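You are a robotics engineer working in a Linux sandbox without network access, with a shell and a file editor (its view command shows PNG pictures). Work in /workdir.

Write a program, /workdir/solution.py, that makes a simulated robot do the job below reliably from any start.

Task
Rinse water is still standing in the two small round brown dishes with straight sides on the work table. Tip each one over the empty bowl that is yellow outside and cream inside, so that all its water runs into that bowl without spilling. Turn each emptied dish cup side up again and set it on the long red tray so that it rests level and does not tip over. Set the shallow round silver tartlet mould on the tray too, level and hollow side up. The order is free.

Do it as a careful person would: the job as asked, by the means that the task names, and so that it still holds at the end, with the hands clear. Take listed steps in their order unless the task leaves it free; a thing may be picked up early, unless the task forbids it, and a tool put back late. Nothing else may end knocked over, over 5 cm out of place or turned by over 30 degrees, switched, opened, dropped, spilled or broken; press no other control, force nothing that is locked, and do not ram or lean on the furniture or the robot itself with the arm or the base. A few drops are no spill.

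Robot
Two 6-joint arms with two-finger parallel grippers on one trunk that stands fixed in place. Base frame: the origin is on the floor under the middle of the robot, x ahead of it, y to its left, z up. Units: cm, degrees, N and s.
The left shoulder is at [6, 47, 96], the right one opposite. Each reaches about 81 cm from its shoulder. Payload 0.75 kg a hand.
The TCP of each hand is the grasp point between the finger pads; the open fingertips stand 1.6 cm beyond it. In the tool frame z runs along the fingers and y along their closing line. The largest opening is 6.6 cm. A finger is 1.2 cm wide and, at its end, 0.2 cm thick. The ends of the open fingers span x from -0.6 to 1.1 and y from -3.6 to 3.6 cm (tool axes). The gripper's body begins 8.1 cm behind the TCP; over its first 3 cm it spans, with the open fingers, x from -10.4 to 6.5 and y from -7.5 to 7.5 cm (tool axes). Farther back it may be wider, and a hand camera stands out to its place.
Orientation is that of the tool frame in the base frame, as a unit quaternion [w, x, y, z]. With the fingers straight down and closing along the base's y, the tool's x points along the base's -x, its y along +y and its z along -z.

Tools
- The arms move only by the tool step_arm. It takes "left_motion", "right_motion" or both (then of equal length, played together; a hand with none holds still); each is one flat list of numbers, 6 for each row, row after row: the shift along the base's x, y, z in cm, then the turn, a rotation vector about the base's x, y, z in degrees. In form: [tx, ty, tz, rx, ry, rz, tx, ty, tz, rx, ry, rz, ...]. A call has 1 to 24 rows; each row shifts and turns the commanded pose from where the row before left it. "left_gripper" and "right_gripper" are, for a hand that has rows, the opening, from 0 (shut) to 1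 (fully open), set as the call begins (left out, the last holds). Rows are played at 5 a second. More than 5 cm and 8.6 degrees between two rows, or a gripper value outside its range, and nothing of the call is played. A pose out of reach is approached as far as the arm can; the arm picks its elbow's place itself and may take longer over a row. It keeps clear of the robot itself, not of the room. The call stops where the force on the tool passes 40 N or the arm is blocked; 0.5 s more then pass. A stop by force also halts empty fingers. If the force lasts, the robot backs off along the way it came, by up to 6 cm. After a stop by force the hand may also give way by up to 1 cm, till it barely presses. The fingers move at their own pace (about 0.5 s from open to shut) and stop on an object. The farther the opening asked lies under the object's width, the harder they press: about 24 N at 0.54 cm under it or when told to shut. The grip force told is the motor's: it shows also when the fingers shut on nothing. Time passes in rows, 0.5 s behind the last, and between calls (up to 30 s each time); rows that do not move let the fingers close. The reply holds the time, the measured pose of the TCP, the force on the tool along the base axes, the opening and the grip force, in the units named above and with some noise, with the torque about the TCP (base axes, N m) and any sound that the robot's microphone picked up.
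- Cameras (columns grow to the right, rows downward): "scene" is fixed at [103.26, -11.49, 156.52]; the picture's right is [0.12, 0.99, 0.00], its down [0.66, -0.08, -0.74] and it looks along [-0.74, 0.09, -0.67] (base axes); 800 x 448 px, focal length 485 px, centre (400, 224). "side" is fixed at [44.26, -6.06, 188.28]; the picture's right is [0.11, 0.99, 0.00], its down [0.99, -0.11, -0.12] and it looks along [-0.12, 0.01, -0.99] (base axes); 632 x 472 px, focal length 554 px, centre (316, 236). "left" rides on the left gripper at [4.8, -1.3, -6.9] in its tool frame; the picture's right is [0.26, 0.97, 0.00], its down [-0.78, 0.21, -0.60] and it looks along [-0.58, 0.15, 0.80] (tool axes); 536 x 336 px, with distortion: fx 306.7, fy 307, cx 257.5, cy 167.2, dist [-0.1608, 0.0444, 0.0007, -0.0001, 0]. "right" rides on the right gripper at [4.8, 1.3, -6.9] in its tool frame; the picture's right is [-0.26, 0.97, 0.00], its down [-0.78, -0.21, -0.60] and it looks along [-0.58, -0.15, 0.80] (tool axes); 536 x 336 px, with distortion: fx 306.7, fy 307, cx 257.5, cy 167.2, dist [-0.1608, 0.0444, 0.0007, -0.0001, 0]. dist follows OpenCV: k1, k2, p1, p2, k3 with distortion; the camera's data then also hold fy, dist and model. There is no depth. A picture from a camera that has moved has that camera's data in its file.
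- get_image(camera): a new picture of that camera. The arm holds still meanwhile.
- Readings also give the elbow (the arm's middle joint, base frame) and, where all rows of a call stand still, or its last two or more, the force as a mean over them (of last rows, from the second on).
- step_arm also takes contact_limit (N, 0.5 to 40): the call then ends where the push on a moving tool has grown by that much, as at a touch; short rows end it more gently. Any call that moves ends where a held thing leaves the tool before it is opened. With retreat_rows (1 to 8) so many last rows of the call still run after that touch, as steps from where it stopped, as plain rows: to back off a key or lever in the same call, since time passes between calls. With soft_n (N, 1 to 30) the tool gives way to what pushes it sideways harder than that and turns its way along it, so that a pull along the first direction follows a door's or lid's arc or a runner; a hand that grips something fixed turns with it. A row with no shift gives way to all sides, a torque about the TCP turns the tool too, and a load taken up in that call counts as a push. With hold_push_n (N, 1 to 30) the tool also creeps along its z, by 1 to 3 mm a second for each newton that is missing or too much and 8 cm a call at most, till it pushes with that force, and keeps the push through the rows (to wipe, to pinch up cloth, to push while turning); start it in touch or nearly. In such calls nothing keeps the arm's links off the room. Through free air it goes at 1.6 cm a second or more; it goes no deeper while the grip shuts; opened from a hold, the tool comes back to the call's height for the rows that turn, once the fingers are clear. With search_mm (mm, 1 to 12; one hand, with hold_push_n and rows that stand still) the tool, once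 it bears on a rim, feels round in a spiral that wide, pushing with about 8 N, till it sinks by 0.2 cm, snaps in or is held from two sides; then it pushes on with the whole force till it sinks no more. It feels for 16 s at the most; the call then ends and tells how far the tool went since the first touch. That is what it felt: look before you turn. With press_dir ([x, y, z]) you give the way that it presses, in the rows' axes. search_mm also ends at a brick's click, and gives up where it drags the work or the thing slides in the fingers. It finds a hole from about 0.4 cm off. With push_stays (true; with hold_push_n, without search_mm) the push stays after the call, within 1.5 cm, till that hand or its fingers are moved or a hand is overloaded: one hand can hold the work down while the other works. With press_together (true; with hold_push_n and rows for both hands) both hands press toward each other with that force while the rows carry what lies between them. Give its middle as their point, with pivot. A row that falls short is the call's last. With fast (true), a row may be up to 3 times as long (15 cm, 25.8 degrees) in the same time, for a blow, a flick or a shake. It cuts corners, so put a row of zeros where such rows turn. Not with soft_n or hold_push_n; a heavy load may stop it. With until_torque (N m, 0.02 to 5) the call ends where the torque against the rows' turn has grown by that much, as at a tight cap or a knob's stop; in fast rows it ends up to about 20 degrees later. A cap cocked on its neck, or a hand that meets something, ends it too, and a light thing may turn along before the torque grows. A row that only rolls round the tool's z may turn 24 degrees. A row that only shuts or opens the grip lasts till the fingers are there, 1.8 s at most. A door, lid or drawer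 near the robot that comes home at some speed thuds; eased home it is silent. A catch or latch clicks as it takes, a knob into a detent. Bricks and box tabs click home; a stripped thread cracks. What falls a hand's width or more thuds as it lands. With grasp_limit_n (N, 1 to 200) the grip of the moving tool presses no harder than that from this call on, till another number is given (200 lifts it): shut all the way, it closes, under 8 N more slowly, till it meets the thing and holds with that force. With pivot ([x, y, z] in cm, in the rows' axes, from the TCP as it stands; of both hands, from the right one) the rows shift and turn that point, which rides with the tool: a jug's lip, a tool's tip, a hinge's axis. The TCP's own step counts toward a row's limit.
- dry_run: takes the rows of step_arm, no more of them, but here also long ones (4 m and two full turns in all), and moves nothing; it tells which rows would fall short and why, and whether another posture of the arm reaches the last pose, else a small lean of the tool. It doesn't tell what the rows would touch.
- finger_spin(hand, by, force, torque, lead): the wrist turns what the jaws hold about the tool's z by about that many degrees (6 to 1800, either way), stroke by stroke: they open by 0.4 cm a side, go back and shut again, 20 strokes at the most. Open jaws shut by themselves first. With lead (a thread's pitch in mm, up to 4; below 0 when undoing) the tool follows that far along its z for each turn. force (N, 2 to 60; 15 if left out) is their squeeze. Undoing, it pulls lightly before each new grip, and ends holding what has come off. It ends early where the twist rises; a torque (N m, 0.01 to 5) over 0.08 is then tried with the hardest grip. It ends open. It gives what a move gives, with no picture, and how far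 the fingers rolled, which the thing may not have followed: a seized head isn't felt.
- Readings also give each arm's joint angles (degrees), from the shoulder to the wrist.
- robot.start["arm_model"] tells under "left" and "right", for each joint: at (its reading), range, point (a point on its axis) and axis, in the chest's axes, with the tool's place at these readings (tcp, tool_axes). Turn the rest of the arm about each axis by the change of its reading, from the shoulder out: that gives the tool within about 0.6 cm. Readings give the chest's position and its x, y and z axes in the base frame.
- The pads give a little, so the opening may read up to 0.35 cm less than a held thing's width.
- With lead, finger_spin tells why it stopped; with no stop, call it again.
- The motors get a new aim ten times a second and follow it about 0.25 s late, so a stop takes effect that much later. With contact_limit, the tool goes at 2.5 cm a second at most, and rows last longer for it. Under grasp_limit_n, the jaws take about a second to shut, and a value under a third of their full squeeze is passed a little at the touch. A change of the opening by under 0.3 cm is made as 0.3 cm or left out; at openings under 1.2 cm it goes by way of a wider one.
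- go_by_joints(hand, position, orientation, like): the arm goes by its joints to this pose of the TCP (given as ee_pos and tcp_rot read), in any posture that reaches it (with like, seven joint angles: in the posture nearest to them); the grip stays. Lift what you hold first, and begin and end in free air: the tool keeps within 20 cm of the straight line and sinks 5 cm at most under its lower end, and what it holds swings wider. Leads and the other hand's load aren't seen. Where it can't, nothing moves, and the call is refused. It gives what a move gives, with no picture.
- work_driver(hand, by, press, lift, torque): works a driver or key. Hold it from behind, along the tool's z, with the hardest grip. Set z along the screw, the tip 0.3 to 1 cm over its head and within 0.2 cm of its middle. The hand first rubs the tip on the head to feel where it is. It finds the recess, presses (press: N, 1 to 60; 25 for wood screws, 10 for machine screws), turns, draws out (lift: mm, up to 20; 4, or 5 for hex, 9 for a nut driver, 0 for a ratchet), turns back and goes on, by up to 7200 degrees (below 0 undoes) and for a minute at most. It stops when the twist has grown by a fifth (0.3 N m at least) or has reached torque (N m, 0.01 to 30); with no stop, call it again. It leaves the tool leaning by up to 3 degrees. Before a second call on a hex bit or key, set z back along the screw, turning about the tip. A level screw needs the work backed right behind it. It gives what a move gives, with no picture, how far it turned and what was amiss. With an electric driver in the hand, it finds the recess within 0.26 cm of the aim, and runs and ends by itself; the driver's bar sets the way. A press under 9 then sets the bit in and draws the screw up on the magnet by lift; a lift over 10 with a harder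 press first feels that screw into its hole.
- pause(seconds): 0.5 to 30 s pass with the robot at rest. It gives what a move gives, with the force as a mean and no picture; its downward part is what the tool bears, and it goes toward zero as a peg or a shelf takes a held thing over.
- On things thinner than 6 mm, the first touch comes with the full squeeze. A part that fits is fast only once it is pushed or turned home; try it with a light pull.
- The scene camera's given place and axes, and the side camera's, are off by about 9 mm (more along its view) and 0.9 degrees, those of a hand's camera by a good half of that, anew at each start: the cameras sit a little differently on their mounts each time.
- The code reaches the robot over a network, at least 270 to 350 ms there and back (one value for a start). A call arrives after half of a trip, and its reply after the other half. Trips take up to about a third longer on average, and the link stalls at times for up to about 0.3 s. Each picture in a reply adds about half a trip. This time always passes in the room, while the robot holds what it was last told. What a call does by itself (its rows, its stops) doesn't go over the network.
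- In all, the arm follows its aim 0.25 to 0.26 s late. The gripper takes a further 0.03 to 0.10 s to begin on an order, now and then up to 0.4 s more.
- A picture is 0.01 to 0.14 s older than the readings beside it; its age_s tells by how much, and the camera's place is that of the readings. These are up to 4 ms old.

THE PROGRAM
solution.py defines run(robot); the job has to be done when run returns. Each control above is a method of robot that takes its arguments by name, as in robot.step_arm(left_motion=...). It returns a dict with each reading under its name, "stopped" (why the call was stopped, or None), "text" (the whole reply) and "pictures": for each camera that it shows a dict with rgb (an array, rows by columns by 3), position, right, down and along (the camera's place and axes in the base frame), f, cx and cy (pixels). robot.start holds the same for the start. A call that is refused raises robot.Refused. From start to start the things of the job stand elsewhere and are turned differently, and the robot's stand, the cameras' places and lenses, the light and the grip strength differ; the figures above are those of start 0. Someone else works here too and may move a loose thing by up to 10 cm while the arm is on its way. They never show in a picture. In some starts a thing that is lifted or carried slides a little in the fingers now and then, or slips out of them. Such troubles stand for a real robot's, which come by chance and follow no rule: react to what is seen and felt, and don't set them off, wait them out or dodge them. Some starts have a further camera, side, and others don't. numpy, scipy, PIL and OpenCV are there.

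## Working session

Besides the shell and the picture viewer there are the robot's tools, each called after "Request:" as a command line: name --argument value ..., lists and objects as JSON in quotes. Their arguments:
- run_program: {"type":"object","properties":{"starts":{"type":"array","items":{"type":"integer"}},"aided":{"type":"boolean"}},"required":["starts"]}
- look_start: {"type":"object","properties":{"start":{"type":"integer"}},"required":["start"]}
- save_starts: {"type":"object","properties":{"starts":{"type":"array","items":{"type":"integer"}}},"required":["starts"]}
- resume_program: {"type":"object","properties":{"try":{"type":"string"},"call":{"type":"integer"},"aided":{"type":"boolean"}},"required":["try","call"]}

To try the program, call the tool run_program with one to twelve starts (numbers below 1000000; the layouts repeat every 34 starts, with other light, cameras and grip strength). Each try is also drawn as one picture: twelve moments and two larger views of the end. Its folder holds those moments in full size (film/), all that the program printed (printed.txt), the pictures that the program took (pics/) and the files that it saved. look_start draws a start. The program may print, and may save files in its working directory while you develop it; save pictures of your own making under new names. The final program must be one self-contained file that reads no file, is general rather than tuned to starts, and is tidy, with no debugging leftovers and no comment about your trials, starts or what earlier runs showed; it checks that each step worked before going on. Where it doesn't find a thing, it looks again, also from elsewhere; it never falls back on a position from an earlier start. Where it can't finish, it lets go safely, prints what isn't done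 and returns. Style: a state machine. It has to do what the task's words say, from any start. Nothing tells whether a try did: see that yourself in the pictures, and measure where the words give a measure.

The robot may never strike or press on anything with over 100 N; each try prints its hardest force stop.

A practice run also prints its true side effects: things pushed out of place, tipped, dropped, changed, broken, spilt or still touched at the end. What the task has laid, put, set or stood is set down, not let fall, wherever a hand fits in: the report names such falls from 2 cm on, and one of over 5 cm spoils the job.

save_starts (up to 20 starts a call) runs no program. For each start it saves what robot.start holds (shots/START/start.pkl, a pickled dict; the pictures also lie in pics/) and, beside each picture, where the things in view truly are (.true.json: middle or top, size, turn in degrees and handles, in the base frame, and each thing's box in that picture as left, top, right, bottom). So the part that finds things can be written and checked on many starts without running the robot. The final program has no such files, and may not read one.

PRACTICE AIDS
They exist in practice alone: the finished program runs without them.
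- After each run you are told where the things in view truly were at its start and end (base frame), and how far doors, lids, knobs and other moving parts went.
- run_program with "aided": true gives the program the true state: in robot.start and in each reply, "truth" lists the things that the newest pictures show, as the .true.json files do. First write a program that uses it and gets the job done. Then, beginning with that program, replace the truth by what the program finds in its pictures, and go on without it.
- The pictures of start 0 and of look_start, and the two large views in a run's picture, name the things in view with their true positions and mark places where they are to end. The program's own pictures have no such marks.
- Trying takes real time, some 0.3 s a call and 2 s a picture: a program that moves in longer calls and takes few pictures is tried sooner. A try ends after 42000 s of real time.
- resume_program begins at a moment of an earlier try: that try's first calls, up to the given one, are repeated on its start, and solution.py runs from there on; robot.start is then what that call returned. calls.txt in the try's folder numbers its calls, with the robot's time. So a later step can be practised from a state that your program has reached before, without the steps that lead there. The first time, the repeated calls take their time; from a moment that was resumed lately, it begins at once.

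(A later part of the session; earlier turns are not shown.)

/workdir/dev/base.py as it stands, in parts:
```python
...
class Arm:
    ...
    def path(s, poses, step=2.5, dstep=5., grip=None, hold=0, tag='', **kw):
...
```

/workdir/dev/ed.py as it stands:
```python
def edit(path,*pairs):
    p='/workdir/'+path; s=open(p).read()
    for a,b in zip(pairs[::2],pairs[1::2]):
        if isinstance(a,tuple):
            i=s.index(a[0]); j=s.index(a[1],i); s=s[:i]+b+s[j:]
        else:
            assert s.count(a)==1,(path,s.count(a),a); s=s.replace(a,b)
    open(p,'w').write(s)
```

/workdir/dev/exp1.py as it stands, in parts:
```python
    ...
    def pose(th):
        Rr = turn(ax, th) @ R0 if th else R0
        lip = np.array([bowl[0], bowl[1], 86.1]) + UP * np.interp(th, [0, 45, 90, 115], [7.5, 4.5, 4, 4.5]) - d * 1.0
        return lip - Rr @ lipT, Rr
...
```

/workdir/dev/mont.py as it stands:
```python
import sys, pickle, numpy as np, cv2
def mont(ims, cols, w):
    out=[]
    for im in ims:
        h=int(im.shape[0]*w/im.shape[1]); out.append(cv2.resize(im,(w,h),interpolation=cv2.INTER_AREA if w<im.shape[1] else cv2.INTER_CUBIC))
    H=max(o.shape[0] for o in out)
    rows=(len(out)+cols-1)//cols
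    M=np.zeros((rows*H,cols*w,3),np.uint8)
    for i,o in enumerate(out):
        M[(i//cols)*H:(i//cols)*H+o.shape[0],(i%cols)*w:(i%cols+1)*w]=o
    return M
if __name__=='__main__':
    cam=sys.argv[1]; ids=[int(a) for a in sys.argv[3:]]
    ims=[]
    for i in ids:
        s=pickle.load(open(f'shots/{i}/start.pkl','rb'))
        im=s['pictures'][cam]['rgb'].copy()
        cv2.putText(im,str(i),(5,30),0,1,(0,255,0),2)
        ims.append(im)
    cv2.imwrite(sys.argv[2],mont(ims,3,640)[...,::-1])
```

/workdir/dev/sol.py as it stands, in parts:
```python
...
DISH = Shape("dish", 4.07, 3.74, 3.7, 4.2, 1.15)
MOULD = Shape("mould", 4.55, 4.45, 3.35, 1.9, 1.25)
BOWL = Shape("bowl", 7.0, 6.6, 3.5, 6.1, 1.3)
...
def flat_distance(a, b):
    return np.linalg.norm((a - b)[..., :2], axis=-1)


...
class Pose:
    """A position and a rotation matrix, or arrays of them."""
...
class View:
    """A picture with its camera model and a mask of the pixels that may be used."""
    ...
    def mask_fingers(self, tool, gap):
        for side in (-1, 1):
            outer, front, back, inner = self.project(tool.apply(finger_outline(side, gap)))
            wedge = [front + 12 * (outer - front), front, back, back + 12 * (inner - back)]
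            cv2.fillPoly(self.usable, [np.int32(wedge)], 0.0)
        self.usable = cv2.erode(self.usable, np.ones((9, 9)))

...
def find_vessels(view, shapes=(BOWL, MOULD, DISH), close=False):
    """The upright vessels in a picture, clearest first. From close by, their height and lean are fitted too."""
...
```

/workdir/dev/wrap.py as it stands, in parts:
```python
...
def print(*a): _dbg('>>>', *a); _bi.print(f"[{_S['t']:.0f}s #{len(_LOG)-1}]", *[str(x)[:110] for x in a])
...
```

```bash
cd /workdir && cat src/e_job.py
```

```text
# ---------------------------------------------------------------- what is on the table

@dataclass(eq=False)
class Thing:
    shape: Shape
    centre: np.ndarray
    wet: bool = False
    placed: bool = False
    lost: bool = False
    tries: int = 0
    pours: int = 0
    failed_ways: list = field(default_factory=list)
    measured_by: set = field(default_factory=set)

    def moved_to(self, centre):
        self.centre, self.lost, self.measured_by = centre, False, set()


class Scene:
    """The things and the tray, kept up to date from the fixed cameras."""

    def __init__(self, robot):
        self.robot = robot
        pictures = robot.start["pictures"]
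        self.cameras = sorted((name for name in pictures if name not in ("left", "right")),
                              key=lambda name: pictures[name]["along"][2])
        self.offsets = {}
        self.anchors = 0
        self.things, self.empty_spots, self.views, self.tray = [], [], [], None

    @property
    def bowl(self):
        return next((t for t in self.things if t.shape is BOWL), None)

    def missing(self):
        names = [shape.name for shape, count in WANTED.items()
                 if sum(t.shape is shape and not t.lost for t in self.things) < count]
        return names + ["tray"] * (self.tray is None)

    def on_tray(self, thing):
        return beyond_tray(self.tray, thing.centre) < -(thing.shape.foot + 0.8)

    def look(self, shapes=tuple(WANTED)):
        """Sightings and the tray from all fixed cameras. A camera is first brought in line with the others by the tray."""
        sightings, trays, self.views = [], [], []
        for name in self.cameras:
            picture = self.robot.get_image(camera=name)["pictures"][name]
            view = View(picture, self.offsets.get(name, 0.0))
            tray = find_tray(view, self.tray)
            if name not in self.offsets and tray is not None:
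                self.offsets[name] = trays[0].p - tray.p if trays else np.zeros(3)
                view, tray = View(picture, self.offsets[name]), tray.shifted(self.offsets[name])
            trays += [tray] * (tray is not None)
            self.views.append(view)
            sightings += find_vessels(view, shapes) if shapes else []
        if trays:
            self.tray = trays[0]
        return distinct(sightings)

    def shows(self, thing):
        """Whether the latest pictures show a thing's rim, or a good part of it, where the thing should be."""
        return any(fit_pose(view, thing.shape, Pose(thing.centre), 0.7 * np.eye(3)[:2])[1] > 1.0 for view in self.views)

    def taken(self, point, thing=None):
        """Whether a known thing, other than this one, stands at the point."""
        return any(t is not thing and not t.lost and flat_distance(t.centre, point) < 5.5 for t in self.things)

    def trust(self, sighting):
        """A sighting's match over the least needed, less what a hand camera has failed to find at that spot."""
        misses = sum(flat_distance(sighting.pose.p, spot) < 4.0 for spot in self.empty_spots)
        return sighting.match / sighting.shape.least_match - 0.3 * misses

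    def update(self, sightings, things=None):
        """Keep things that are seen in their place, follow those that have moved and take on new ones."""
        free = sorted((s for s in sightings if self.trust(s) > 1.0), key=self.trust, reverse=True)
        pending = list(self.things if things is None else things)
        for reach, trust in ((4.0, 1.0), (15.0, 1.2), (np.inf, 1.0)):
            for thing in [t for t in pending if t.lost or reach < np.inf]:
                near = next((s for s in free if s.shape is thing.shape and self.trust(s) > trust
                             and flat_distance(s.pose.p, thing.centre) < reach and not self.taken(s.pose.p, thing)), None)
                if near is not None:
                    free.remove(near)
                    pending.remove(thing)
                    if thing.lost or not thing.measured_by or flat_distance(near.pose.p, thing.centre) > 2.5:
                        thing.moved_to(near.pose.p)
        for one in free if things is None else []:
            if sum(t.shape is one.shape for t in self.things) < WANTED[one.shape] and not self.taken(one.pose.p):
                self.things.append(Thing(one.shape, one.pose.p, wet=one.shape is DISH))

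    def anchor(self, thing):
        """Correct the fixed cameras by a thing that a hand camera has just measured."""
        sightings = self.look()
        same = [s for s in sightings if s.shape is thing.shape
                and flat_distance(s.pose.p, thing.centre) < (3.0 if self.anchors else 8.0)]
        if same:
            self.anchors += 1
            shift = (thing.centre - same[0].pose.p) * FLAT * max(1 / self.anchors, 0.5)
            self.offsets = {name: offset + shift for name, offset in self.offsets.items()}
            self.tray = self.tray.shifted(shift)
            sightings = [Sighting(s.shape, s.pose.shifted(shift), s.match) for s in sightings if s is not same[0]]
            for other in self.things:
                if not other.measured_by:
                    other.centre = other.centre + shift
        self.update(sightings, [t for t in self.things if t is not thing])


# ---------------------------------------------------------------- the job

class Job:
    """The state machine: each state is a method that does one step, checks it and returns the next state."""

    MOST_TRIES = 6
    MOST_TROUBLES = 14
    MOST_STEPS = 200

    def __init__(self, robot):
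        self.robot = robot
        self.arms = [Arm(robot, side) for side in ("left", "right")]
        self.scene = Scene(robot)
        self.searches = self.troubles = 0
        self.arm = self.thing = self.planner = self.way = None
        self.grip = self.standing = self.spot = self.first_matches = None
        self.holding, self.slid = False, 0

    def run(self):
        state = self.survey
        for _ in range(self.MOST_STEPS):
            try:
                state = state()
            except (Halted, self.robot.Refused) as trouble:
                print(f"{state.__name__}: {trouble}")
                if self.holding and isinstance(trouble, Dropped):
                    self.note_release()
                self.troubles += 1
                state = self.recover if self.troubles < self.MOST_TROUBLES else None
            if state is None:
                break
        self.wind_up()

    # -- helpers

    def park(self, arm):
        if arm.parked:
            return
        try:
            arm.follow(Planner(arm, None, self.scene).route(arm.home), speed=20.0)
        except Halted:
            if arm.tool.p[2] < TABLE_Z + 13.0:
                arm.nudge(6.0 * UP + 4.0 * unit((arm.shoulder - arm.tool.p) * FLAT))
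            arm.go_home_by_joints()

    def measure(self, thing, rotation, reach):
        """Look at a standing thing with the hand camera until it is seen well; returns its pose and the view."""
        arm, nearest = self.arm, LOOK_DISTANCE[thing.shape]
        distance = nearest
        for _ in range(5):
            sight = arm.viewpoint(rotation, thing.centre, distance)
            if arm.strain(sight) >= IMPOSSIBLE:
                break
            arm.follow(Planner(arm, None, self.scene).route(sight), gap=FULL_GAP, rest=2)
            view = arm.look()
            found = [s for s in find_vessels(view, (thing.shape,), close=True)
                     if flat_distance(s.pose.p, thing.centre) < reach and not self.scene.taken(s.pose.p, thing)]
            if not found and distance > nearest:
                break
            if not found:
                distance = nearest + 12.0
                continue
            pose = max(found, key=lambda s: s.match - 0.06 * flat_distance(s.pose.p, thing.centre)).pose
            if pose.tilt < LEVEL:
                pose = arm.learn_lean(pose)
            well_seen = distance == nearest and flat_distance(pose.p, thing.centre) < 2.5
            thing.centre, distance = np.maximum(pose.p, [-np.inf, -np.inf, TABLE_Z + thing.shape.height]), nearest
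            if well_seen:
                thing.measured_by.add(arm.side)
                return pose, view
        thing.lost = True
        self.scene.empty_spots.append(thing.centre)
        raise Halted(f"the {thing.shape.name} is not where it was seen")

    def hold_matches(self):
        arm = self.arm
        pose = arm.tool @ self.grip.shifted(-SLIDES[self.slid] * UP).inverse()
        return slide_matches(arm.look(), self.thing.shape, pose, arm.tool.apply(PAD))

    def check_hold(self):
        """Make sure that the thing is still pinched, and allow for it if it has slid down in the fingers.

        A slide counts only if the picture shows it, and the picture taken at the grasp did not.
        """
        arm, shape = self.arm, self.thing.shape
        matches = self.hold_matches()
        if arm.gap > 1.6 or (arm.gap < 0.08 and (shape is DISH or matches[0] < 1.7)):
            raise Dropped(f"the {shape.name} is not in the fingers")
        best, gains = matches.argmax(), matches - self.first_matches
        if best > self.slid and matches[best] > matches[self.slid] + 0.3 and gains[best] > gains[self.slid] + 1.0:
            self.grip, self.slid = self.grip.shifted((SLIDES[best] - SLIDES[self.slid]) * UP), best

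    def carry(self, pose):
        speed = 9.0 if self.thing.wet else 12.0
        self.arm.follow(self.planner.route(pose @ self.grip, self.grip), speed, 2.8 * speed, rest=1)

    def tip(self, tilt, turn_speed, rest=0):
        """Turn the held dish about its lip, over the bowl, from its present tilt to this one."""
        now = (self.arm.aim @ self.grip.inverse()).tilt
        tilts = np.linspace(now, tilt, int(abs(tilt - now) / 4.0) + 2)[1:]
        yaw = bearing(self.spot.r[:, 0])
        path = [self.planner.pouring(yaw, t) @ self.grip for t in tilts]
        self.arm.follow(path, 8.0, turn_speed, rest=rest)

    def set_down(self, pose):
        """Lower the held thing onto what is under this pose and let go."""
        arm, goal = self.arm, pose @ self.grip
        arm.nudge((goal.p - arm.tool.p) * FLAT + (goal.p[2] + 1.3 - arm.aim.p[2]) * UP, speed=3.0)
        if not arm.feel_down(goal.p[2] - 3.0):
            raise Halted("nothing bears the thing where it is to stand")
        self.let_go()

    def rise(self, height):
        self.arm.nudge((self.arm.tool.p[2] + height - self.arm.aim.p[2]) * UP)

    def let_go(self):
        self.rise(0.2)
        self.note_release()
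        self.arm.set_gap(PICK_GAPS[self.thing.shape])
        self.withdraw()

    def note_release(self):
        """The thing is no longer held: expect it on whatever lies under the hand."""
        centre = (self.arm.tool @ self.grip.inverse()).p
        floor = TABLE_Z + TRAY_FLOOR * (beyond_tray(self.scene.tray, centre) < 0)
        self.thing.moved_to(centre * FLAT + (floor + self.thing.shape.height) * UP)
        self.holding = False

    def withdraw(self):
        arm = self.arm
        arm.nudge(arm.tool.p - 5.0 * arm.tool.axis + 2.0 * UP - arm.aim.p, speed=6.0)

    # -- states

    def survey(self):
        """Look over the table and go on with whatever is left to do."""
        scene = self.scene
        scene.update(scene.look())
        if scene.missing() and self.searches < 4:
            return self.search
        if scene.tray is None:
            return None
        for thing in scene.things:
            thing.placed = thing.placed and scene.on_tray(thing)
        bowl_known = scene.bowl is not None and not scene.bowl.lost
        todo = [t for t in scene.things if t.shape is not BOWL and not t.placed and not t.lost
                and t.tries < self.MOST_TRIES and (bowl_known or not t.wet)]
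        if todo:
            self.thing = min(todo, key=lambda t: (t.tries > 3, t.shape is DISH, t is not self.thing, -t.centre[1]))
            return self.plan
        return None if all(arm.parked for arm in self.arms) else self.clear_hands

    def clear_hands(self):
        for arm in self.arms:
            self.park(arm)
        return self.survey

    def search(self):
        """Take the arms out of the cameras' way; if that is not enough, sweep the table with the hand cameras."""
        self.searches += 1
        for arm in self.arms:
            self.park(arm)
        self.scene.update(self.scene.look())
        for arm in self.arms:
            for swing, radius in ((-10.0, 30.0), (25.0, 34.0), (55.0, 36.0), (40.0, 46.0), (5.0, 42.0)):
                if not self.scene.missing():
                    break
                yaw = -swing * np.sign(arm.shoulder[1])
                arm.follow([upright(arm.shoulder + radius * heading(yaw) + 13 * UP, yaw) @ FINGERS_DOWN],
                           gap=FULL_GAP, rest=2)
                view = arm.look()
                self.scene.update(find_vessels(view, close=True))
                if self.scene.tray is None:
                    self.scene.tray = find_tray(view)
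            self.park(arm)
        return self.survey

    def plan(self):
        """Choose the arm and the grip that suit the whole way from the table to the tray."""
        thing, costs = self.thing, {}
        thing.tries += 1
        for way in product(self.arms, (-1, 1), LEANS[thing.shape]):
            arm, side, lean = way
            planner, grip = Planner(arm, thing, self.scene), rim_grip(thing.shape, side, lean)
            costs[way] = planner.pick(grip)[0] + 0.03 * lean + 0.7 * thing.failed_ways.count(way)
            if costs[way] < IMPOSSIBLE:
                costs[way] += planner.place(grip)[0] + (planner.pour(grip)[0] if thing.wet else 0.0)
        self.way = min(costs, key=costs.get)
        if costs[self.way] >= IMPOSSIBLE:
            print(f"neither arm has a way to handle the {thing.shape.name}")
            thing.tries += 2
            return self.survey
        self.arm, side, lean = self.way
        self.planner, self.grip = Planner(self.arm, thing, self.scene), rim_grip(thing.shape, side, lean)
        for arm in self.arms:
            if arm is not self.arm:
                self.park(arm)
        return self.sight_bowl if thing.wet and self.arm.side not in self.scene.bowl.measured_by else self.approach

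    def sight_bowl(self):
        """Measure the bowl with the camera of the hand that will pour into it."""
        bowl = self.scene.bowl
        self.measure(bowl, (self.planner.pouring(self.planner.pour(self.grip)[1], 0.0) @ self.grip).r, 16.0)
        self.scene.anchor(bowl)
        return self.approach

    def approach(self):
        """Measure the thing from close by, with the hand turned as it will grasp."""
        thing = self.thing
        before = thing.centre
        yaw = self.planner.pick(self.grip)[1]
        pose, _ = self.measure(thing, (upright(thing.centre, yaw) @ self.grip).r, 16.0)
        self.scene.anchor(thing)
        if flat_distance(thing.centre, before) > 3.0:
            thing.tries -= 1
            return self.plan
        lean = shortest_turn(UP, pose.axis) if pose.tilt >= LEVEL else np.eye(3)
        self.standing = Pose(pose.p, lean @ turn(yaw * UP))
        return self.line_up

    def line_up(self):
        """Bring the fingertips just above the wall, and correct their place by the hand camera."""
        arm, shape = self.arm, self.thing.shape
        back = Pose(np.array([0.0, 0.0, -STANDOFFS[shape]]))
        goal = self.standing @ self.grip @ back
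        arm.follow([goal.shifted(-3.0 * goal.axis), goal], speed=8.0, gap=max(PICK_GAPS[shape], 3.2), rest=2)
        for _ in range(3):
            pose, match = fit_standing(arm.look(), shape, self.standing, 0.5, 0.5, 1.5)
            if match < 1.25 * shape.least_match or np.linalg.norm(pose.p - self.standing.p) > 2.0:
                break
            self.standing = Pose(pose.p, self.standing.r)
            miss = (self.standing @ self.grip @ back).p - arm.tool.p
            if abs(miss @ goal.r[:, 1]) < 0.7:
                return self.grasp
            arm.nudge(miss)
        self.withdraw()
        raise Halted(f"the {shape.name} has left its place")

    def grasp(self):
        """Lower the fingers astride the wall and shut them. Beside the low mould, a finger feels for the table."""
        arm, shape = self.arm, self.thing.shape
        goal = self.standing @ self.grip
        arm.nudge(goal.p - arm.tool.p, gap=PICK_GAPS[shape])
        miss = goal.p - arm.tool.p
        if shape is DISH and miss[2] < -1.0 and arm.force[2] > 12.0:
            self.withdraw()
            raise Halted("a finger has met the dish's rim")
        if np.linalg.norm(miss * FLAT) > 0.35:
            arm.nudge(miss * FLAT)
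        if shape is MOULD:
            arm.feel_down(goal.p[2] - 0.7)
        arm.set_gap(0.0)
        self.grip = self.grip.shifted((arm.tool.p[2] - goal.p[2]) * UP)
        self.holding, self.slid = True, 0
        self.first_matches = self.hold_matches()
        return self.lift

    def lift(self):
        """Lift the thing a little and see that it has come along. If it hangs by the fingertips, take it anew."""
        self.rise(CARRY_HEIGHT + self.arm.sag(self.arm.tool.p))
        self.check_hold()
        if SLIDES[self.slid] > 1.0 and self.thing.tries < 3:
            self.set_down(self.standing)
            return self.survey
        return self.over_bowl if self.thing.wet else self.over_tray

    def over_bowl(self):
        """Hold the dish over the bowl, and make sure that the bowl is still there."""
        bowl = self.scene.bowl
        for _ in range(4):
            cost, yaw = self.planner.pour(self.grip)
            if cost >= IMPOSSIBLE:
                raise Halted("the bowl is out of this arm's reach")
            before = bowl.centre
            self.spot = self.planner.pouring(yaw, 0.0)
            self.carry(self.spot)
            self.check_hold()
            self.scene.update(self.scene.look((BOWL,)), [bowl])
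            if flat_distance(bowl.centre, before) > 1.0:
                continue
            if self.thing.tries < 3 and not self.scene.shows(bowl):
                raise Halted("the bowl is not to be seen under the dish")
            return self.pour
        raise Halted("the bowl does not stay in one place")

    def pour(self):
        """Tip the dish slowly about its lip, let it drain and turn it back."""
        self.tip(18.0, 16.0)
        self.check_hold()
        self.tip(68.0, 11.0)
        self.check_hold()
        self.tip(FULL_TILT, 16.0, rest=10)
        self.thing.pours += 1
        self.thing.wet = (self.arm.tool @ self.grip.inverse()).tilt < 95.0 and self.thing.pours < 3
        self.tip(0.0, 28.0)
        self.check_hold()
        return self.over_bowl if self.thing.wet else self.over_tray

    def over_tray(self):
        """Hold the thing level over a free place on the tray, and make sure that the tray is still there."""
        for _ in range(4):
            cost, self.spot = self.planner.place(self.grip)
            if cost >= IMPOSSIBLE:
                raise Halted("no free place on the tray is in this arm's reach")
            before = self.scene.tray
            self.carry(self.spot.shifted(3.5 * UP))
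            self.check_hold()
            self.scene.look(())
            if flat_distance(self.scene.tray.p, before.p) < 1.5:
                return self.place
        raise Halted("the tray does not stay in one place")

    def place(self):
        self.arm.follow([self.spot.shifted(3.0 * UP) @ self.grip], speed=4.0)
        self.set_down(self.spot)
        return self.inspect

    def inspect(self):
        """See from close by that the thing stands level on the tray's floor, and that a dish is empty."""
        thing = self.thing
        pose, view = self.measure(thing, self.arm.aim.r, 8.0)
        thing.wet = thing.pours == 1 and holds_water(view, pose)
        thing.placed = pose.tilt < LEVEL and self.scene.on_tray(thing) and not thing.wet
        return self.survey

    def recover(self):
        """After trouble: put back what is still held, or else open the fingers and rise, then look again."""
        arm = self.arm
        if arm is None:
            return self.survey
        self.thing.failed_ways.append(self.way)
        if self.holding:
            self.check_hold()
            if (arm.aim @ self.grip.inverse()).tilt > 25.0 and self.thing.pours + self.thing.wet:
                self.tip(0.0, 28.0)
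            self.carry(self.standing.shifted(3.0 * UP))
            self.set_down(self.standing)
        elif arm.gap < 1.7 or arm.tool.p[2] < TABLE_Z + 7.0:
            arm.set_gap(max(arm.gap, PICK_GAPS[self.thing.shape]))
            self.withdraw()
        self.park(arm)
        return self.survey

    def wind_up(self):
        """Set down what is still held, clear the hands and say what is left undone."""
        try:
            if self.holding:
                self.arm.feel_down(TABLE_Z)
                self.let_go()
            for arm in self.arms:
                self.park(arm)
        except (Halted, self.robot.Refused) as trouble:
            print(f"the hands could not be cleared: {trouble}")
        undone = [f"the {name} was not found" for name in self.scene.missing()]
        undone += [f"a {t.shape.name} is not {'emptied' if t.wet else 'on the tray'}"
                   for t in self.scene.things if t.shape is not BOWL and not t.placed]
        print("Not done: " + "; ".join(undone) if undone else "Done: both dishes are emptied and on the tray with the mould.")


def run(robot):
    Job(robot).run()
```

```bash
cd /workdir && ls dev runs && cat dev/build.sh && cat dev/evaltray.py dev/evalfind.py && cat dev/wrap*.py | head -150
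```

```text
dev:
base.py
build.sh
cal.py
cal2.py
cal3.py
calls.py
crops.py
ed.py
evalfind.py
evalplan.py
evalslide.py
evaltray.py
exp1.py
exp2.py
extract.py
feat.pkl
feat.py
feat2.py
feat3.py
fitview.py
held.py
holdtest.py
logview.py
mock.py
mont.py
mouldgeo.py
moves.py
pics.py
slides.py
sol.py
t1.py
wrap.py
wraptest.py

runs:
003_start0
004_start0
008_start0
009_start1
009_start2
009_start3
009_start4
009_start5
009_start6
009_start7
009_start9
010_start12
010_start15
010_start19
010_start24
010_start27
010_start31
010_start33
010_start4
010_start5
010_start6
010_start7
010_start8
#!/bin/sh
cd /workdir
cat src/a_head.py src/b_vision.py src/c_find.py src/d_arm.py src/e_job.py > dev/sol.py
if [ "$1" = final ]; then cp dev/sol.py solution.py; else cat dev/sol.py dev/wrap.py > solution.py; fi
import sys, pickle, numpy as np
sys.path.insert(0,'dev')
from sol import *
for run in sys.argv[1:]:
    log=pickle.load(open(run+'/log.pkl','rb')); base={}; line=run[-7:]; tr=None
    for i,(n,k,o,tag) in enumerate(log):
        for t in o.get('truth') or []:
            if t['name']=='serving tray': tr=np.array(t['centre'])
        if n=='get_image' and k['camera'] in('scene','side'):
            c=k['camera']; p=find_tray(View(o['pictures'][c]))
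            if p is None: line+=f' #{i}{c[:2]}:None'; continue
            e=(p.p-tr)[:2]; base.setdefault(c,e); d=e-base[c]
            if np.linalg.norm(d)>0.6: line+=f' #{i}{c[:2]}:{tag[:6]}{d.round(1)}'
    print(line,flush=True)
import sys, os, json, pickle, time
exec(''.join(open(f'src/{n}.py').read() for n in('a_head','b_vision','c_find')))
from multiprocessing import Pool
NM={'dish':'ramekin','mould':'tartlet mould','bowl':'yellow prep bowl'}
def one(i):
    s=pickle.load(open(f'shots/{i}/start.pkl','rb')); out=[]
    T=json.load(open(f'shots/{i}/pics/000_scene.true.json'))['things']
    for cam in ('scene','side'):
        t0=time.time(); v=View(s['pictures'][cam]); F=find_vessels(v); tr=find_tray(v); msg=[]; E=[]
        used=set()
        for f in F:
            c=[(flat_distance(np.array(t['centre']),f.pose.p),k) for k,t in enumerate(T) if t['name']==NM[f.shape.name]]
            d,k=min(c)
            if d<7.5 and k not in used: used.add(k); E.append((f.pose.p-T[k]['centre'])[:2])
            else: msg.append(f'FALSE {f.shape.name} {f.pose.p[:2].round()} {f.match:.2f}')
        msg+=[f"MISS {t['name']}" for k,t in enumerate(T) if t['name'] in NM.values() and k not in used]
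        t=[t for t in T if t['name']=='serving tray'][0]
        te=None if tr is None else np.r_[(tr.p-t['centre'])[:2]-np.mean(E,0),wrap(2*(bearing(tr.r[:,0])-90))/2]
        wet=[holds_water(v,f.pose) for f in F if f.shape is DISH]
        if False in wet: msg.append('dry')
        out.append((i,cam,msg,te,np.abs(E-np.mean(E,0)).max(),time.time()-t0))
    return out
if __name__=='__main__':
    cv2.setNumThreads(1)
    ids=sorted(int(d) for d in os.listdir('shots'))
    with Pool(2) as p: R=sum(p.map(one,ids),[])
    for r in R:
        if r[2] or r[3] is None: print(r[:4])
    for cam in('scene','side'):
        X=np.array([r[3] for r in R if r[3] is not None and r[1]==cam]); print(cam,'tray',X.mean(0).round(2),X.std(0).round(2),np.abs(X).max(0).round(2),'spread',np.percentile([r[4] for r in R if r[1]==cam],[50,90,100]).round(2))
    print('time',np.mean([r[5] for r in R]))


# ---- development wrapper
import builtins as _bi, pickle as _pk, traceback as _tb, time as _time
_LOG = []; _S = {'state': '', 'truth': {}, 't': 0.0}
_DBG = []
def _dbg(*a): _DBG.append(' '.join(map(str, a)))
def print(*a): _dbg('>>>', *a); _bi.print(f"[{_S['t']:.0f}s #{len(_LOG)-1}]", *[str(x)[:110] for x in a])
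class _Rec:
    def __init__(s, robot):
        s.r = robot; s.start = robot.start; s.Refused = robot.Refused
        if int(round(robot.start['left_ee_pos'][0] * 100 + robot.start['right_ee_pos'][1] * 100)) % 2 and 'side' in s.start['pictures']:
            s.start = dict(s.start, pictures={k: v for k, v in s.start['pictures'].items() if k != 'side'}); print('(side camera hidden)')
        _LOG.append(('start', {}, robot.start, ''))
    def __getattr__(s, n):
        f = getattr(s.r, n)
        def g(**k):
            out = f(**k); _LOG.append((n, k, out, _S['state']))
            if 't' in out: _S['t'] = out['t']
            if out.get('truth'): _S['truth'] = out['truth']
            ex = [l for l in out["text"].split("\n") if l and not l.startswith(('t:', 'left_', 'right_', 'chest', 'taken')) and 'joints allow' not in l and 'stops so far' not in l]
            if ex or out['stopped']: _dbg('   !!', len(_LOG) - 1, out['stopped'], ex)
            return out
        return g
def _truth(shape, p):
    nm = {'dish': 'ramekin', 'mould': 'tartlet', 'bowl': 'yellow'}[shape.name]
    c = [t for t in _S['truth'] if t['name'].startswith(nm)]
    if not c: return ''
    t = min(c, key=lambda t: np.linalg.norm(np.array(t['centre']) - p))
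    return t
_FITS = []
def _patch():
    for name in 'survey clear_hands search plan sight_bowl approach line_up grasp lift over_bowl pour over_tray place inspect recover'.split():
        if not hasattr(Job, name): continue
        def mk(name, f):
            def g(self):
                _S['state'] = name
                _dbg(f"[{_S['t']:.0f}s #{len(_LOG)}] {name}")
                out = f(self)
                if name in ('survey',): _dbg('   ', [(t.shape.name, t.centre[:2].round(1).tolist(), 'wet' * t.wet + 'placed' * bool(t.placed) + 'lost' * t.lost) for t in self.scene.things], None if self.scene.tray is None else self.scene.tray.p[:2].round(1))
                if name == 'plan' and self.arm: _dbg('   ', self.arm.side, self.thing.shape.name, 'grip y', self.grip.r[:, 1].round(2), 'z', self.grip.axis.round(2))
                return out
            g.__name__ = name
            return g
        setattr(Job, name, mk(name, getattr(Job, name)))
    cur = {}
    def keep(kind, view, shape, prior, pose, match, arm):
        _FITS.append(dict(kind=kind, call=len(_LOG) - 1, state=_S['state'], shape=shape.name, origin=view.origin, axes=view.axes, prior=(prior.p, prior.r), pose=(pose.p, pose.r), match=match, tool=(arm.tool.p, arm.tool.r), gap=arm.gap, side=arm.side, truth=_truth(shape, pose.p)))
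    lk = Arm.look
    def look(self):
        cur['arm'] = self; return lk(self)
    Arm.look = look
    def spy(name, cond):
        f = globals()[name]
        def g(view, shape, pose, *a, **k):
            fit, m = f(view, shape, pose, *a, **k)
            if cond(a):
                arm = cur['arm']; t = _truth(shape, fit.p); mid = fit.p - shape.height / 2 * fit.axis
                keep(name, view, shape, pose, fit, m, arm)
                _dbg(f"    {name}{k or str()} #{len(_LOG)-1} m {m:.2f} d(tool) {((fit.p-pose.p)@arm.tool.r).round(2)} dtilt {angle_between(fit.axis,pose.axis):.1f} tilt {fit.tilt:.0f} gap {arm.gap}" + (f" err {(mid-t['centre']).round(1)} true {t['centre']} {t['tilt']}" if t else ''))
            return fit, m
        globals()[name] = g
    spy('fit_standing', lambda a: a[2] == 1.5)
    sm = globals()['slide_matches']
    def slide_matches(view, shape, pose, pad):
        m = sm(view, shape, pose, pad); arm = cur['arm']; t = _truth(shape, pose.p)
        keep('fit_pinched', view, shape, pose, pose, m[0], arm)
        _dbg(f"    hold #{len(_LOG)-1} {m.round(1)} tilt {pose.tilt:.0f} gap {arm.gap}" + (f" err {(pose.p-shape.height/2*pose.axis-t['centre']).round(1)} true {t['centre']} {t['tilt']}" if t else ''))
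        return m
    globals()['slide_matches'] = slide_matches
    me = Job.measure
    def measure(self, thing, *a, **k):
        before = thing.centre
        pose, view = me(self, thing, *a, **k); t = _truth(thing.shape, thing.centre)
        m = float(edge_matcher(view, thing.shape, pose, 0.1)(np.zeros((1, 3)), np.zeros((1, 3)))[0])
        keep('measure', view, thing.shape, Pose(before), pose, m, self.arm)
        _dbg(f"    measure #{len(_LOG)-1} {thing.shape.name} m {m:.2f} {thing.centre.round(1)} moved {(thing.centre-before).round(1)} tilt {pose.tilt:.1f} skew {turn_vector(self.arm.skew).round(1)} mount {self.arm.mount.round(2)} {self.arm.mount_match:.2f}" + (f" wet {holds_water(view,pose)}" if thing.shape is DISH else '') + (f" err {(thing.centre-thing.shape.height/2*UP-t['centre']).round(1)}" if t else ''))
        return pose, view
    Job.measure = measure
    nu = Arm.nudge
    def nudge(self, step, *a, **k):
        nu(self, step, *a, **k)
        _dbg(f"      nudge {np.round(step,2)} -> z {self.reading.p[2]:.2f} lag {(self.reading.p-self.command.p).round(2)} Fz {self.force[2]}")
    Arm.nudge = nudge
_run = run
def run(robot):
    _patch()
    try:
        _run(_Rec(robot))
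    finally:
        for e in _LOG:
            for pic in e[2].get('pictures', {}).values():
                if isinstance(pic.get('rgb'), np.ndarray): pic['rgb'] = np.ascontiguousarray(pic['rgb'])
        open('debug.txt', 'w').write('\n'.join(_DBG) + '\n')
        _pk.dump(_LOG, open('log.pkl', 'wb')); _pk.dump(_FITS, open('fits.pkl', 'wb'))
import sys,os; sys.path.insert(0,'/workdir/dev'); sys.path.insert(0,'/workdir')
import mock, solution, sol
for n in 'find_vessels find_tray mount_error holds_water fit_standing slide_matches fit_pose'.split(): setattr(solution,n,getattr(sol,n))
for n in 'DISH MOULD BOWL WANTED PINCHES LEANS PICK_GAPS STANDOFFS LOOK_DISTANCE Pose FINGERS_DOWN'.split(): setattr(solution,n,getattr(sol,n))
solution.Scene.look.__defaults__=(tuple(sol.WANTED),)
r=mock.W['r']=mock.Mock(3,{},0); os.chdir('/tmp'); solution.run(r)
```

```bash
cd /workdir && export OMP_NUM_THREADS=1 OPENBLAS_NUM_THREADS=1 && sed -i 's/p=find_tray(View(o\[.pictures.\]\[c\]))/p=find_tray(View(o["pictures"][c]),known.get(c)); known[c]=p/; s/base={}; line/base={}; known={}; line/' dev/evaltray.py && cat dev/evaltray.py | head -12 && (time python dev/evalfind.py) 2>&1 | tail -40
```

```text
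import sys, pickle, numpy as np
sys.path.insert(0,'dev')
from sol import *
for run in sys.argv[1:]:
    log=pickle.load(open(run+'/log.pkl','rb')); base={}; known={}; line=run[-7:]; tr=None
    for i,(n,k,o,tag) in enumerate(log):
        for t in o.get('truth') or []:
            if t['name']=='serving tray': tr=np.array(t['centre'])
        if n=='get_image' and k['camera'] in('scene','side'):
            c=k['camera']; p=find_tray(View(o["pictures"][c]),known.get(c)); known[c]=p
            if p is None: line+=f' #{i}{c[:2]}:None'; continue
            e=(p.p-tr)[:2]; base.setdefault(c,e); d=e-base[c]
(25, 'side', ['FALSE mould [23. 29.] 1.35'], array([-0.03414611, -0.15283189, -0.32353067]))
(26, 'side', ['FALSE mould [37. 43.] 1.49'], array([-0.04360205, -0.00801735,  0.29456996]))
(29, 'scene', ['FALSE dish [ 72. -69.] 1.21', 'dry'], array([-0.26066182, -0.23685876,  0.86277173]))
(36, 'side', ['dry'], array([-0.35017994,  0.0549766 , -0.23769546]))
(38, 'side', ['FALSE mould [31. 34.] 1.36'], array([ 0.07590677, -0.02071923,  0.1482568 ]))
(100, 'side', ['dry'], array([-0.02615553,  0.01079103,  0.31433463]))
(101, 'scene', ['dry'], array([0.0457208 , 0.25254559, 0.48811664]))
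(103, 'scene', ['FALSE dish [67. 22.] 1.22', 'dry'], array([ 0.04550632, -0.1313209 ,  0.35955417]))
(104, 'scene', ['FALSE mould [68. -7.] 1.36'], array([-0.33454371,  0.77422363,  0.37331658]))
(104, 'side', ['FALSE mould [23. 27.] 1.31'], array([-0.09907962, -0.16214394, -0.13548304]))
(107, 'scene', ['FALSE dish [ 79. -25.] 1.31', 'dry'], array([-0.08958567, -0.45261289, -0.08495088]))
(112, 'side', ['MISS ramekin'], array([-0.06486974,  0.21534894,  0.20500039]))
(114, 'side', ['dry'], array([-0.15297506,  0.195418  , -0.23134148]))
(116, 'side', ['dry'], array([ 0.02659265, -0.05529906, -0.34499523]))
(118, 'side', ['FALSE mould [34. 35.] 1.38'], array([-0.09917386, -0.03914169, -0.15577263]))
(1025, 'scene', ['dry'], array([ 0.16110084, -0.71420717, -0.15718628]))
(1027, 'side', ['dry'], array([ 0.06804841,  0.39877704, -0.03310474]))
(1028, 'scene', ['FALSE dish [29. 38.] 1.18', 'FALSE dish [49. 27.] 1.16', 'dry'], array([ 0.18797186, -0.32271825,  0.61405466]))
(1030, 'scene', ['dry'], array([ 0.02215272, -0.06182085,  0.01598567]))
(1031, 'side', ['FALSE mould [30. 34.] 1.27', 'dry'], array([-0.15256826, -0.24367113, -0.61347364]))
(1034, 'scene', ['dry'], array([-0.16914793, -0.12987969, -0.07861053]))
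(1034, 'side', ['FALSE dish [37. 21.] 1.29', 'dry'], array([-0.08013312,  0.3278638 ,  0.12417536]))
(1036, 'scene', ['dry'], array([-0.25382766, -0.26384066,  0.6645787 ]))
(1039, 'side', ['dry'], array([-0.00568246,  0.11071761,  0.66906246]))
(50041, 'side', ['dry'], array([-0.09370476,  0.22496772,  0.28840505]))
(50043, 'side', ['dry'], array([-0.51319641,  0.13297176,  0.06382835]))
(50046, 'side', ['FALSE dish [37. 21.] 1.39', 'dry'], array([-0.2682791 , -0.08138368, -0.11048442]))
(50051, 'side', ['FALSE mould [24. 27.] 1.25'], array([-0.06030321, -0.03806895, -0.07881347]))
(50052, 'side', ['FALSE mould [24. 25.] 1.28'], array([-0.06839677,  0.08003314,  0.24380675]))
(50053, 'side', ['FALSE mould [31. 36.] 1.25'], array([-0.00278808,  0.1263126 ,  0.55214129]))
(50054, 'side', ['dry'], array([0.01212855, 0.17997272, 0.01463034]))
(50056, 'side', ['FALSE mould [33. 34.] 1.37'], array([-0.0293949 , -0.02967291,  0.53243648]))
(50057, 'side', ['FALSE dish [38. 17.] 1.23'], array([-0.03983645,  0.07782584,  0.16277735]))
scene tray [-0.02 -0.05  0.06] [0.22 0.38 0.59] [0.6  1.28 1.44] spread [0.48 0.95 2.13]
side tray [-0.05  0.04 -0.  ] [0.1  0.13 0.3 ] [0.51 0.4  0.82] spread [0.31 0.5  0.98]
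time 0.8038435208797455

real	1m23.432s
user	2m32.753s
sys	0m6.499s
```

```bash
cd /workdir && export OMP_NUM_THREADS=1 OPENBLAS_NUM_THREADS=1 && (python dev/evaltray.py runs/010_start{4,5,6,7,8,12} > /tmp/t1.txt & python dev/evaltray.py runs/010_start{15,19,24,27,31,33} > /tmp/t2.txt; wait; cat /tmp/t1.txt /tmp/t2.txt)
```

```text
_start4
_start5
_start6
_start7 #43sc:survey[-0.  -1.2] #47sc:sight_[-0.  -1.2] #51sc:approa[-0.  -1.2] #62sc:over_b[-0.  -1.2] #73sc:over_t[ 0.1 -1.2] #93sc:sight_[ 0.  -1.2] #97sc:approa[ 0.1 -1.2] #110sc:over_b[ 0.1 -1.2] #122sc:over_t[ 0.1 -1.2] #141sc:survey[-0.  -1.2] #144sc:survey[-0.  -1.2]
_start8
start12 #13sc:survey[-0.  -1.1] #57sc:sight_[-0.  -1.1] #61sc:approa[-0.  -1.1] #72sc:over_b[-0.  -1.2] #83sc:over_t[-0.  -1.2] #98sc:survey[-0.  -1.2] #103sc:sight_[-0.  -1.1] #107sc:approa[-0.  -1.1] #118sc:over_b[-0.  -1.1] #129sc:over_t[-0.  -1.1] #144sc:survey[-0.  -1.1] #147sc:survey[-0.  -1.1]
start15
start19
start24 #47sc:sight_[0.1 1.5] #73sc:over_t[0.3 1.5] #89sc:survey[0.  1.5] #93sc:approa[0.2 1.5] #100sc:survey[0.1 1.5] #104sc:approa[0.2 1.5] #115sc:over_b[0.2 1.5] #144sc:survey[0.2 1.5] #147sc:survey[0.1 1.5]
start27
start31
start33
```

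```bash
cd /workdir && cat > dev/evalclose.py <<'EOF'
# re-run the close-up finder on every hand picture taken in a measuring state of logged runs
import sys, pickle, numpy as np
sys.path.insert(0,'dev')
from sol import *
NM={'dish':'ramekin','mould':'tartlet mould','bowl':'yellow prep bowl'}
for run in sys.argv[1:]:
    log=pickle.load(open(run+'/log.pkl','rb')); line=run[-7:]
    for i,(n,k,o,tag) in enumerate(log):
        if n=='get_image' and k['camera'] in('left','right') and tag in('sight_bowl','approach','inspect','search'):
            c=k['camera']; pic=o['pictures'][c]; v=View(pic)
            w,x,y,z=o[c+'_tcp_rot']; tool=Pose(np.array(o[c+'_ee_pos'],float),Rotation.from_quat([x,y,z,w]).as_matrix())
            v.mask_fingers(tool,o[c+'_finger_gap'])
            shapes=(BOWL,) if tag=='sight_bowl' else (MOULD,DISH)
            F=find_vessels(v,shapes,close=True); T=o.get('truth') or []
            s=''
            for f in F:
                cc=[flat_distance(np.array(t['centre']),f.pose.p) for t in T if t['name']==NM[f.shape.name]]
                d=min(cc) if cc else 99
                s+=f' {f.shape.name[0]}{f.match:.1f}'+('' if d<3.5 else f'!FALSE({d:.0f})')
            line+=f' | #{i}{tag[0]}:'+(s or ' NONE')
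    print(line,flush=True)
EOF
export OMP_NUM_THREADS=1 OPENBLAS_NUM_THREADS=1; (python dev/evalclose.py runs/010_start{4,5,6,7,8,12} > /tmp/t1.txt & python dev/evalclose.py runs/010_start{15,19,24,27,31,33} > /tmp/t2.txt; wait; cat /tmp/t1.txt /tmp/t2.txt)
```

```text
Traceback (most recent call last):
  File "/workdir/dev/evalclose.py", line 11, in <module>
    w,x,y,z=o[c+'_tcp_rot']; tool=Pose(np.array(o[c+'_ee_pos'],float),Rotation.from_quat([x,y,z,w]).as_matrix())
            ~^^^^^^^^^^^^^^
KeyError: 'left_tcp_rot'
Traceback (most recent call last):
  File "/workdir/dev/evalclose.py", line 11, in <module>
    w,x,y,z=o[c+'_tcp_rot']; tool=Pose(np.array(o[c+'_ee_pos'],float),Rotation.from_quat([x,y,z,w]).as_matrix())
            ~^^^^^^^^^^^^^^
KeyError: 'left_tcp_rot'
```

```bash
cd /workdir && python - <<'EOF'
import sys; sys.path.insert(0,'dev')
from ed import edit
edit('dev/evalclose.py',"    for i,(n,k,o,tag) in enumerate(log):\n","    for i,(n,k,o,tag) in enumerate(log):\n        if 'left_tcp_rot' in o: rd=o\n",
"w,x,y,z=o[c+'_tcp_rot']; tool=Pose(np.array(o[c+'_ee_pos']","w,x,y,z=rd[c+'_tcp_rot']; tool=Pose(np.array(rd[c+'_ee_pos']","o[c+'_finger_gap']","rd[c+'_finger_gap']")
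EOF
export OMP_NUM_THREADS=1 OPENBLAS_NUM_THREADS=1; (python dev/evalclose.py runs/010_start{4,5,6,7,8,12} > /tmp/t1.txt & python dev/evalclose.py runs/010_start{15,19,24,27,31,33} > /tmp/t2.txt; wait; cat /tmp/t1.txt /tmp/t2.txt)
```

```text
_start4 | #4a: m2.3 | #34i: m2.7 | #37s: b2.5 | #40a: d1.8 | #75i: d2.6 | #79s: b3.0 | #82a: d2.1 d1.2!FALSE(36) | #122i: d2.2 d1.8!FALSE(7)
_start5 | #4a: m2.2 | #6a: m2.2 | #9a: m2.1 | #39i: m2.5 | #42s: b2.7 | #45a: m2.6 d1.9 | #60a: m2.8 d1.9 | #95i: m2.8 d2.4 | #99s: b3.0 | #102a: d2.1 d1.5!FALSE(30) d1.5!FALSE(34) d1.4!FALSE(22) | #152a: d2.1 m2.1!FALSE(4) d1.9 d1.4!FALSE(12) | #178i: d2.6
_start6 | #5a: m2.2 | #38i: m2.8 | #43s: b3.0 | #47a: m2.6 d2.1 d1.2!FALSE(16) | #83i: d2.6 m1.9!FALSE(6) d1.4!FALSE(16) | #87a: d2.4 d1.5!FALSE(4) d1.2!FALSE(9) | #125i: d2.5 d1.8!FALSE(4)
_start7 | #5a: m2.4 | #41i: m2.7 | #45s: b2.7 | #49a: m2.7 d2.1 | #86i: m3.0 d2.5 | #91s: b3.0 | #95a: d2.1 d1.6!FALSE(29) d1.5!FALSE(19) d1.4!FALSE(21) | #139i: d2.5
_start8 | #5a: m2.1 | #15a: m2.3 d1.9 | #51i: m2.7 | #55s: b2.6 | #59a: m2.6 d1.9 | #71a: m2.5 d2.2 | #110i: NONE | #112i: NONE | #119a: d2.4 d1.2!FALSE(19) | #146i: d2.3 | #151s: b3.0 | #155a: d2.1 d1.4!FALSE(34) | #193i: d2.5 d2.2
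start12 | #5a: m2.1 | #15a: m2.6 d1.2!FALSE(44) | #51i: m2.9 m1.3!FALSE(29) d1.2!FALSE(15) | #55s: b2.8 | #59a: m2.6 d2.1 | #96i: m2.8 d2.5 d1.2!FALSE(29) | #101s: b3.0 | #105a: m2.3 d2.3 d2.1!FALSE(29) d1.9 | #142i: d2.4 d2.3
start15 | #5a: m2.3 | #15a: m2.3 | #55i: m2.5 | #60s: b2.9 | #64a: d1.7 | #103i: d2.6 d1.3!FALSE(46) | #107a: d2.2 d2.2 d1.5!FALSE(28) | #149i: d2.4 d1.3!FALSE(11)
start19 | #4a: m2.3 d2.0 m1.4!FALSE(35) | #37i: m2.8 | #42s: b2.9 | #45a: m2.2!FALSE(5) d1.7 | #82i: d2.6 d1.2!FALSE(13) | #85a: d2.3!FALSE(5) d2.1 | #121i: d2.5
start24 | #5a: m2.2 | #40i: m2.7 | #45s: b3.0 | #49a: d1.8 | #87i: d2.5 | #91a: d2.4 d2.1 d1.3!FALSE(25) | #102a: d2.3 | #142i: d2.5
start27 | #4a: m2.5 | #12a: m2.6 | #45i: m3.1 m1.4!FALSE(40) d1.2!FALSE(8) | #49s: b3.1 | #52a: d1.4 | #89i: d2.5 d1.2!FALSE(39) | #92a: d2.1 | #127i: d2.4 m1.5!FALSE(26)
start31 | #4a: m2.3 | #42i: m2.6 | #44i: m2.7 | #47s: b2.8 | #49s: b2.4 | #53s: b2.8 | #56a: d2.0 | #89i: m2.0 | #91i: d1.2!FALSE(14) | #95a: m2.7 d2.2 d1.4!FALSE(32) d1.2!FALSE(27) | #104a: m2.7 d2.4 | #134i: m2.5 d2.5 d1.6!FALSE(22) | #138s: b2.9 | #141a: d2.1 | #177i: NONE
start33 | #4a: m2.2 | #38i: m2.9 | #41s: b2.8 | #44a: m2.7 d2.0 | #82i: d2.5 d1.4!FALSE(18) d1.4!FALSE(23) d1.3!FALSE(14) d1.2!FALSE(31) | #86s: b3.1 | #89a: d2.3 d1.4!FALSE(9) | #124i: d2.5 d1.9!FALSE(22)
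```

```bash
cd /workdir && cat dev/pics.py && python dev/pics.py view/a.jpg 010_start27:52 010_start31:177,89 010_start15:64 010_start8:110,112; grep -n -A12 "#17[0-9]" runs/010_start31/debug.txt | tail -30
```

```text
import sys,pickle,cv2,numpy as np
sys.path.insert(0,'dev')
from mont import mont
ims=[]
for spec in sys.argv[2:]:
    run,calls=spec.split(':'); log=pickle.load(open('runs/'+run+'/log.pkl','rb'))
    for i in map(int,calls.split(',')):
        n,k,o,tag=log[i]
        if n!='get_image': continue
        im=np.ascontiguousarray(o['pictures'][k['camera']]['rgb'][...,:3]); cv2.putText(im,f'{run[4:]} {i} {tag}',(5,22),0,.7,(0,255,255),2); ims.append(im)
cv2.imwrite(sys.argv[1],mont(ims,3,500)[...,::-1])
190:[337s #176] inspect
191:    measure #177 dish m 2.04 [57.2 -9.  84.7] moved [-1.9 -1.4  0.1] tilt 1.0 skew [-3.1  1.8  1.9] mount [-0.91  0.02  0.78] 0.68 wet False err [-0.7  1.   0.1]
192:[339s #178] survey
193-    [('mould', [57.1, 22.6], 'placed'), ('bowl', [40.1, 1.4], ''), ('dish', [57.2, -9.0], 'placed'), ('dish', [58.8, 11.6], 'placed')] [58.7  5. ]
194:[339s #179] clear_hands
195-[346s #180] survey
196-    [('mould', [57.1, 22.6], 'placed'), ('bowl', [40.1, 1.4], ''), ('dish', [57.2, -9.0], 'placed'), ('dish', [58.8, 11.6], 'placed')] [58.7  5. ]
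197->>> Done: both dishes are emptied and on the tray with the mould.
```

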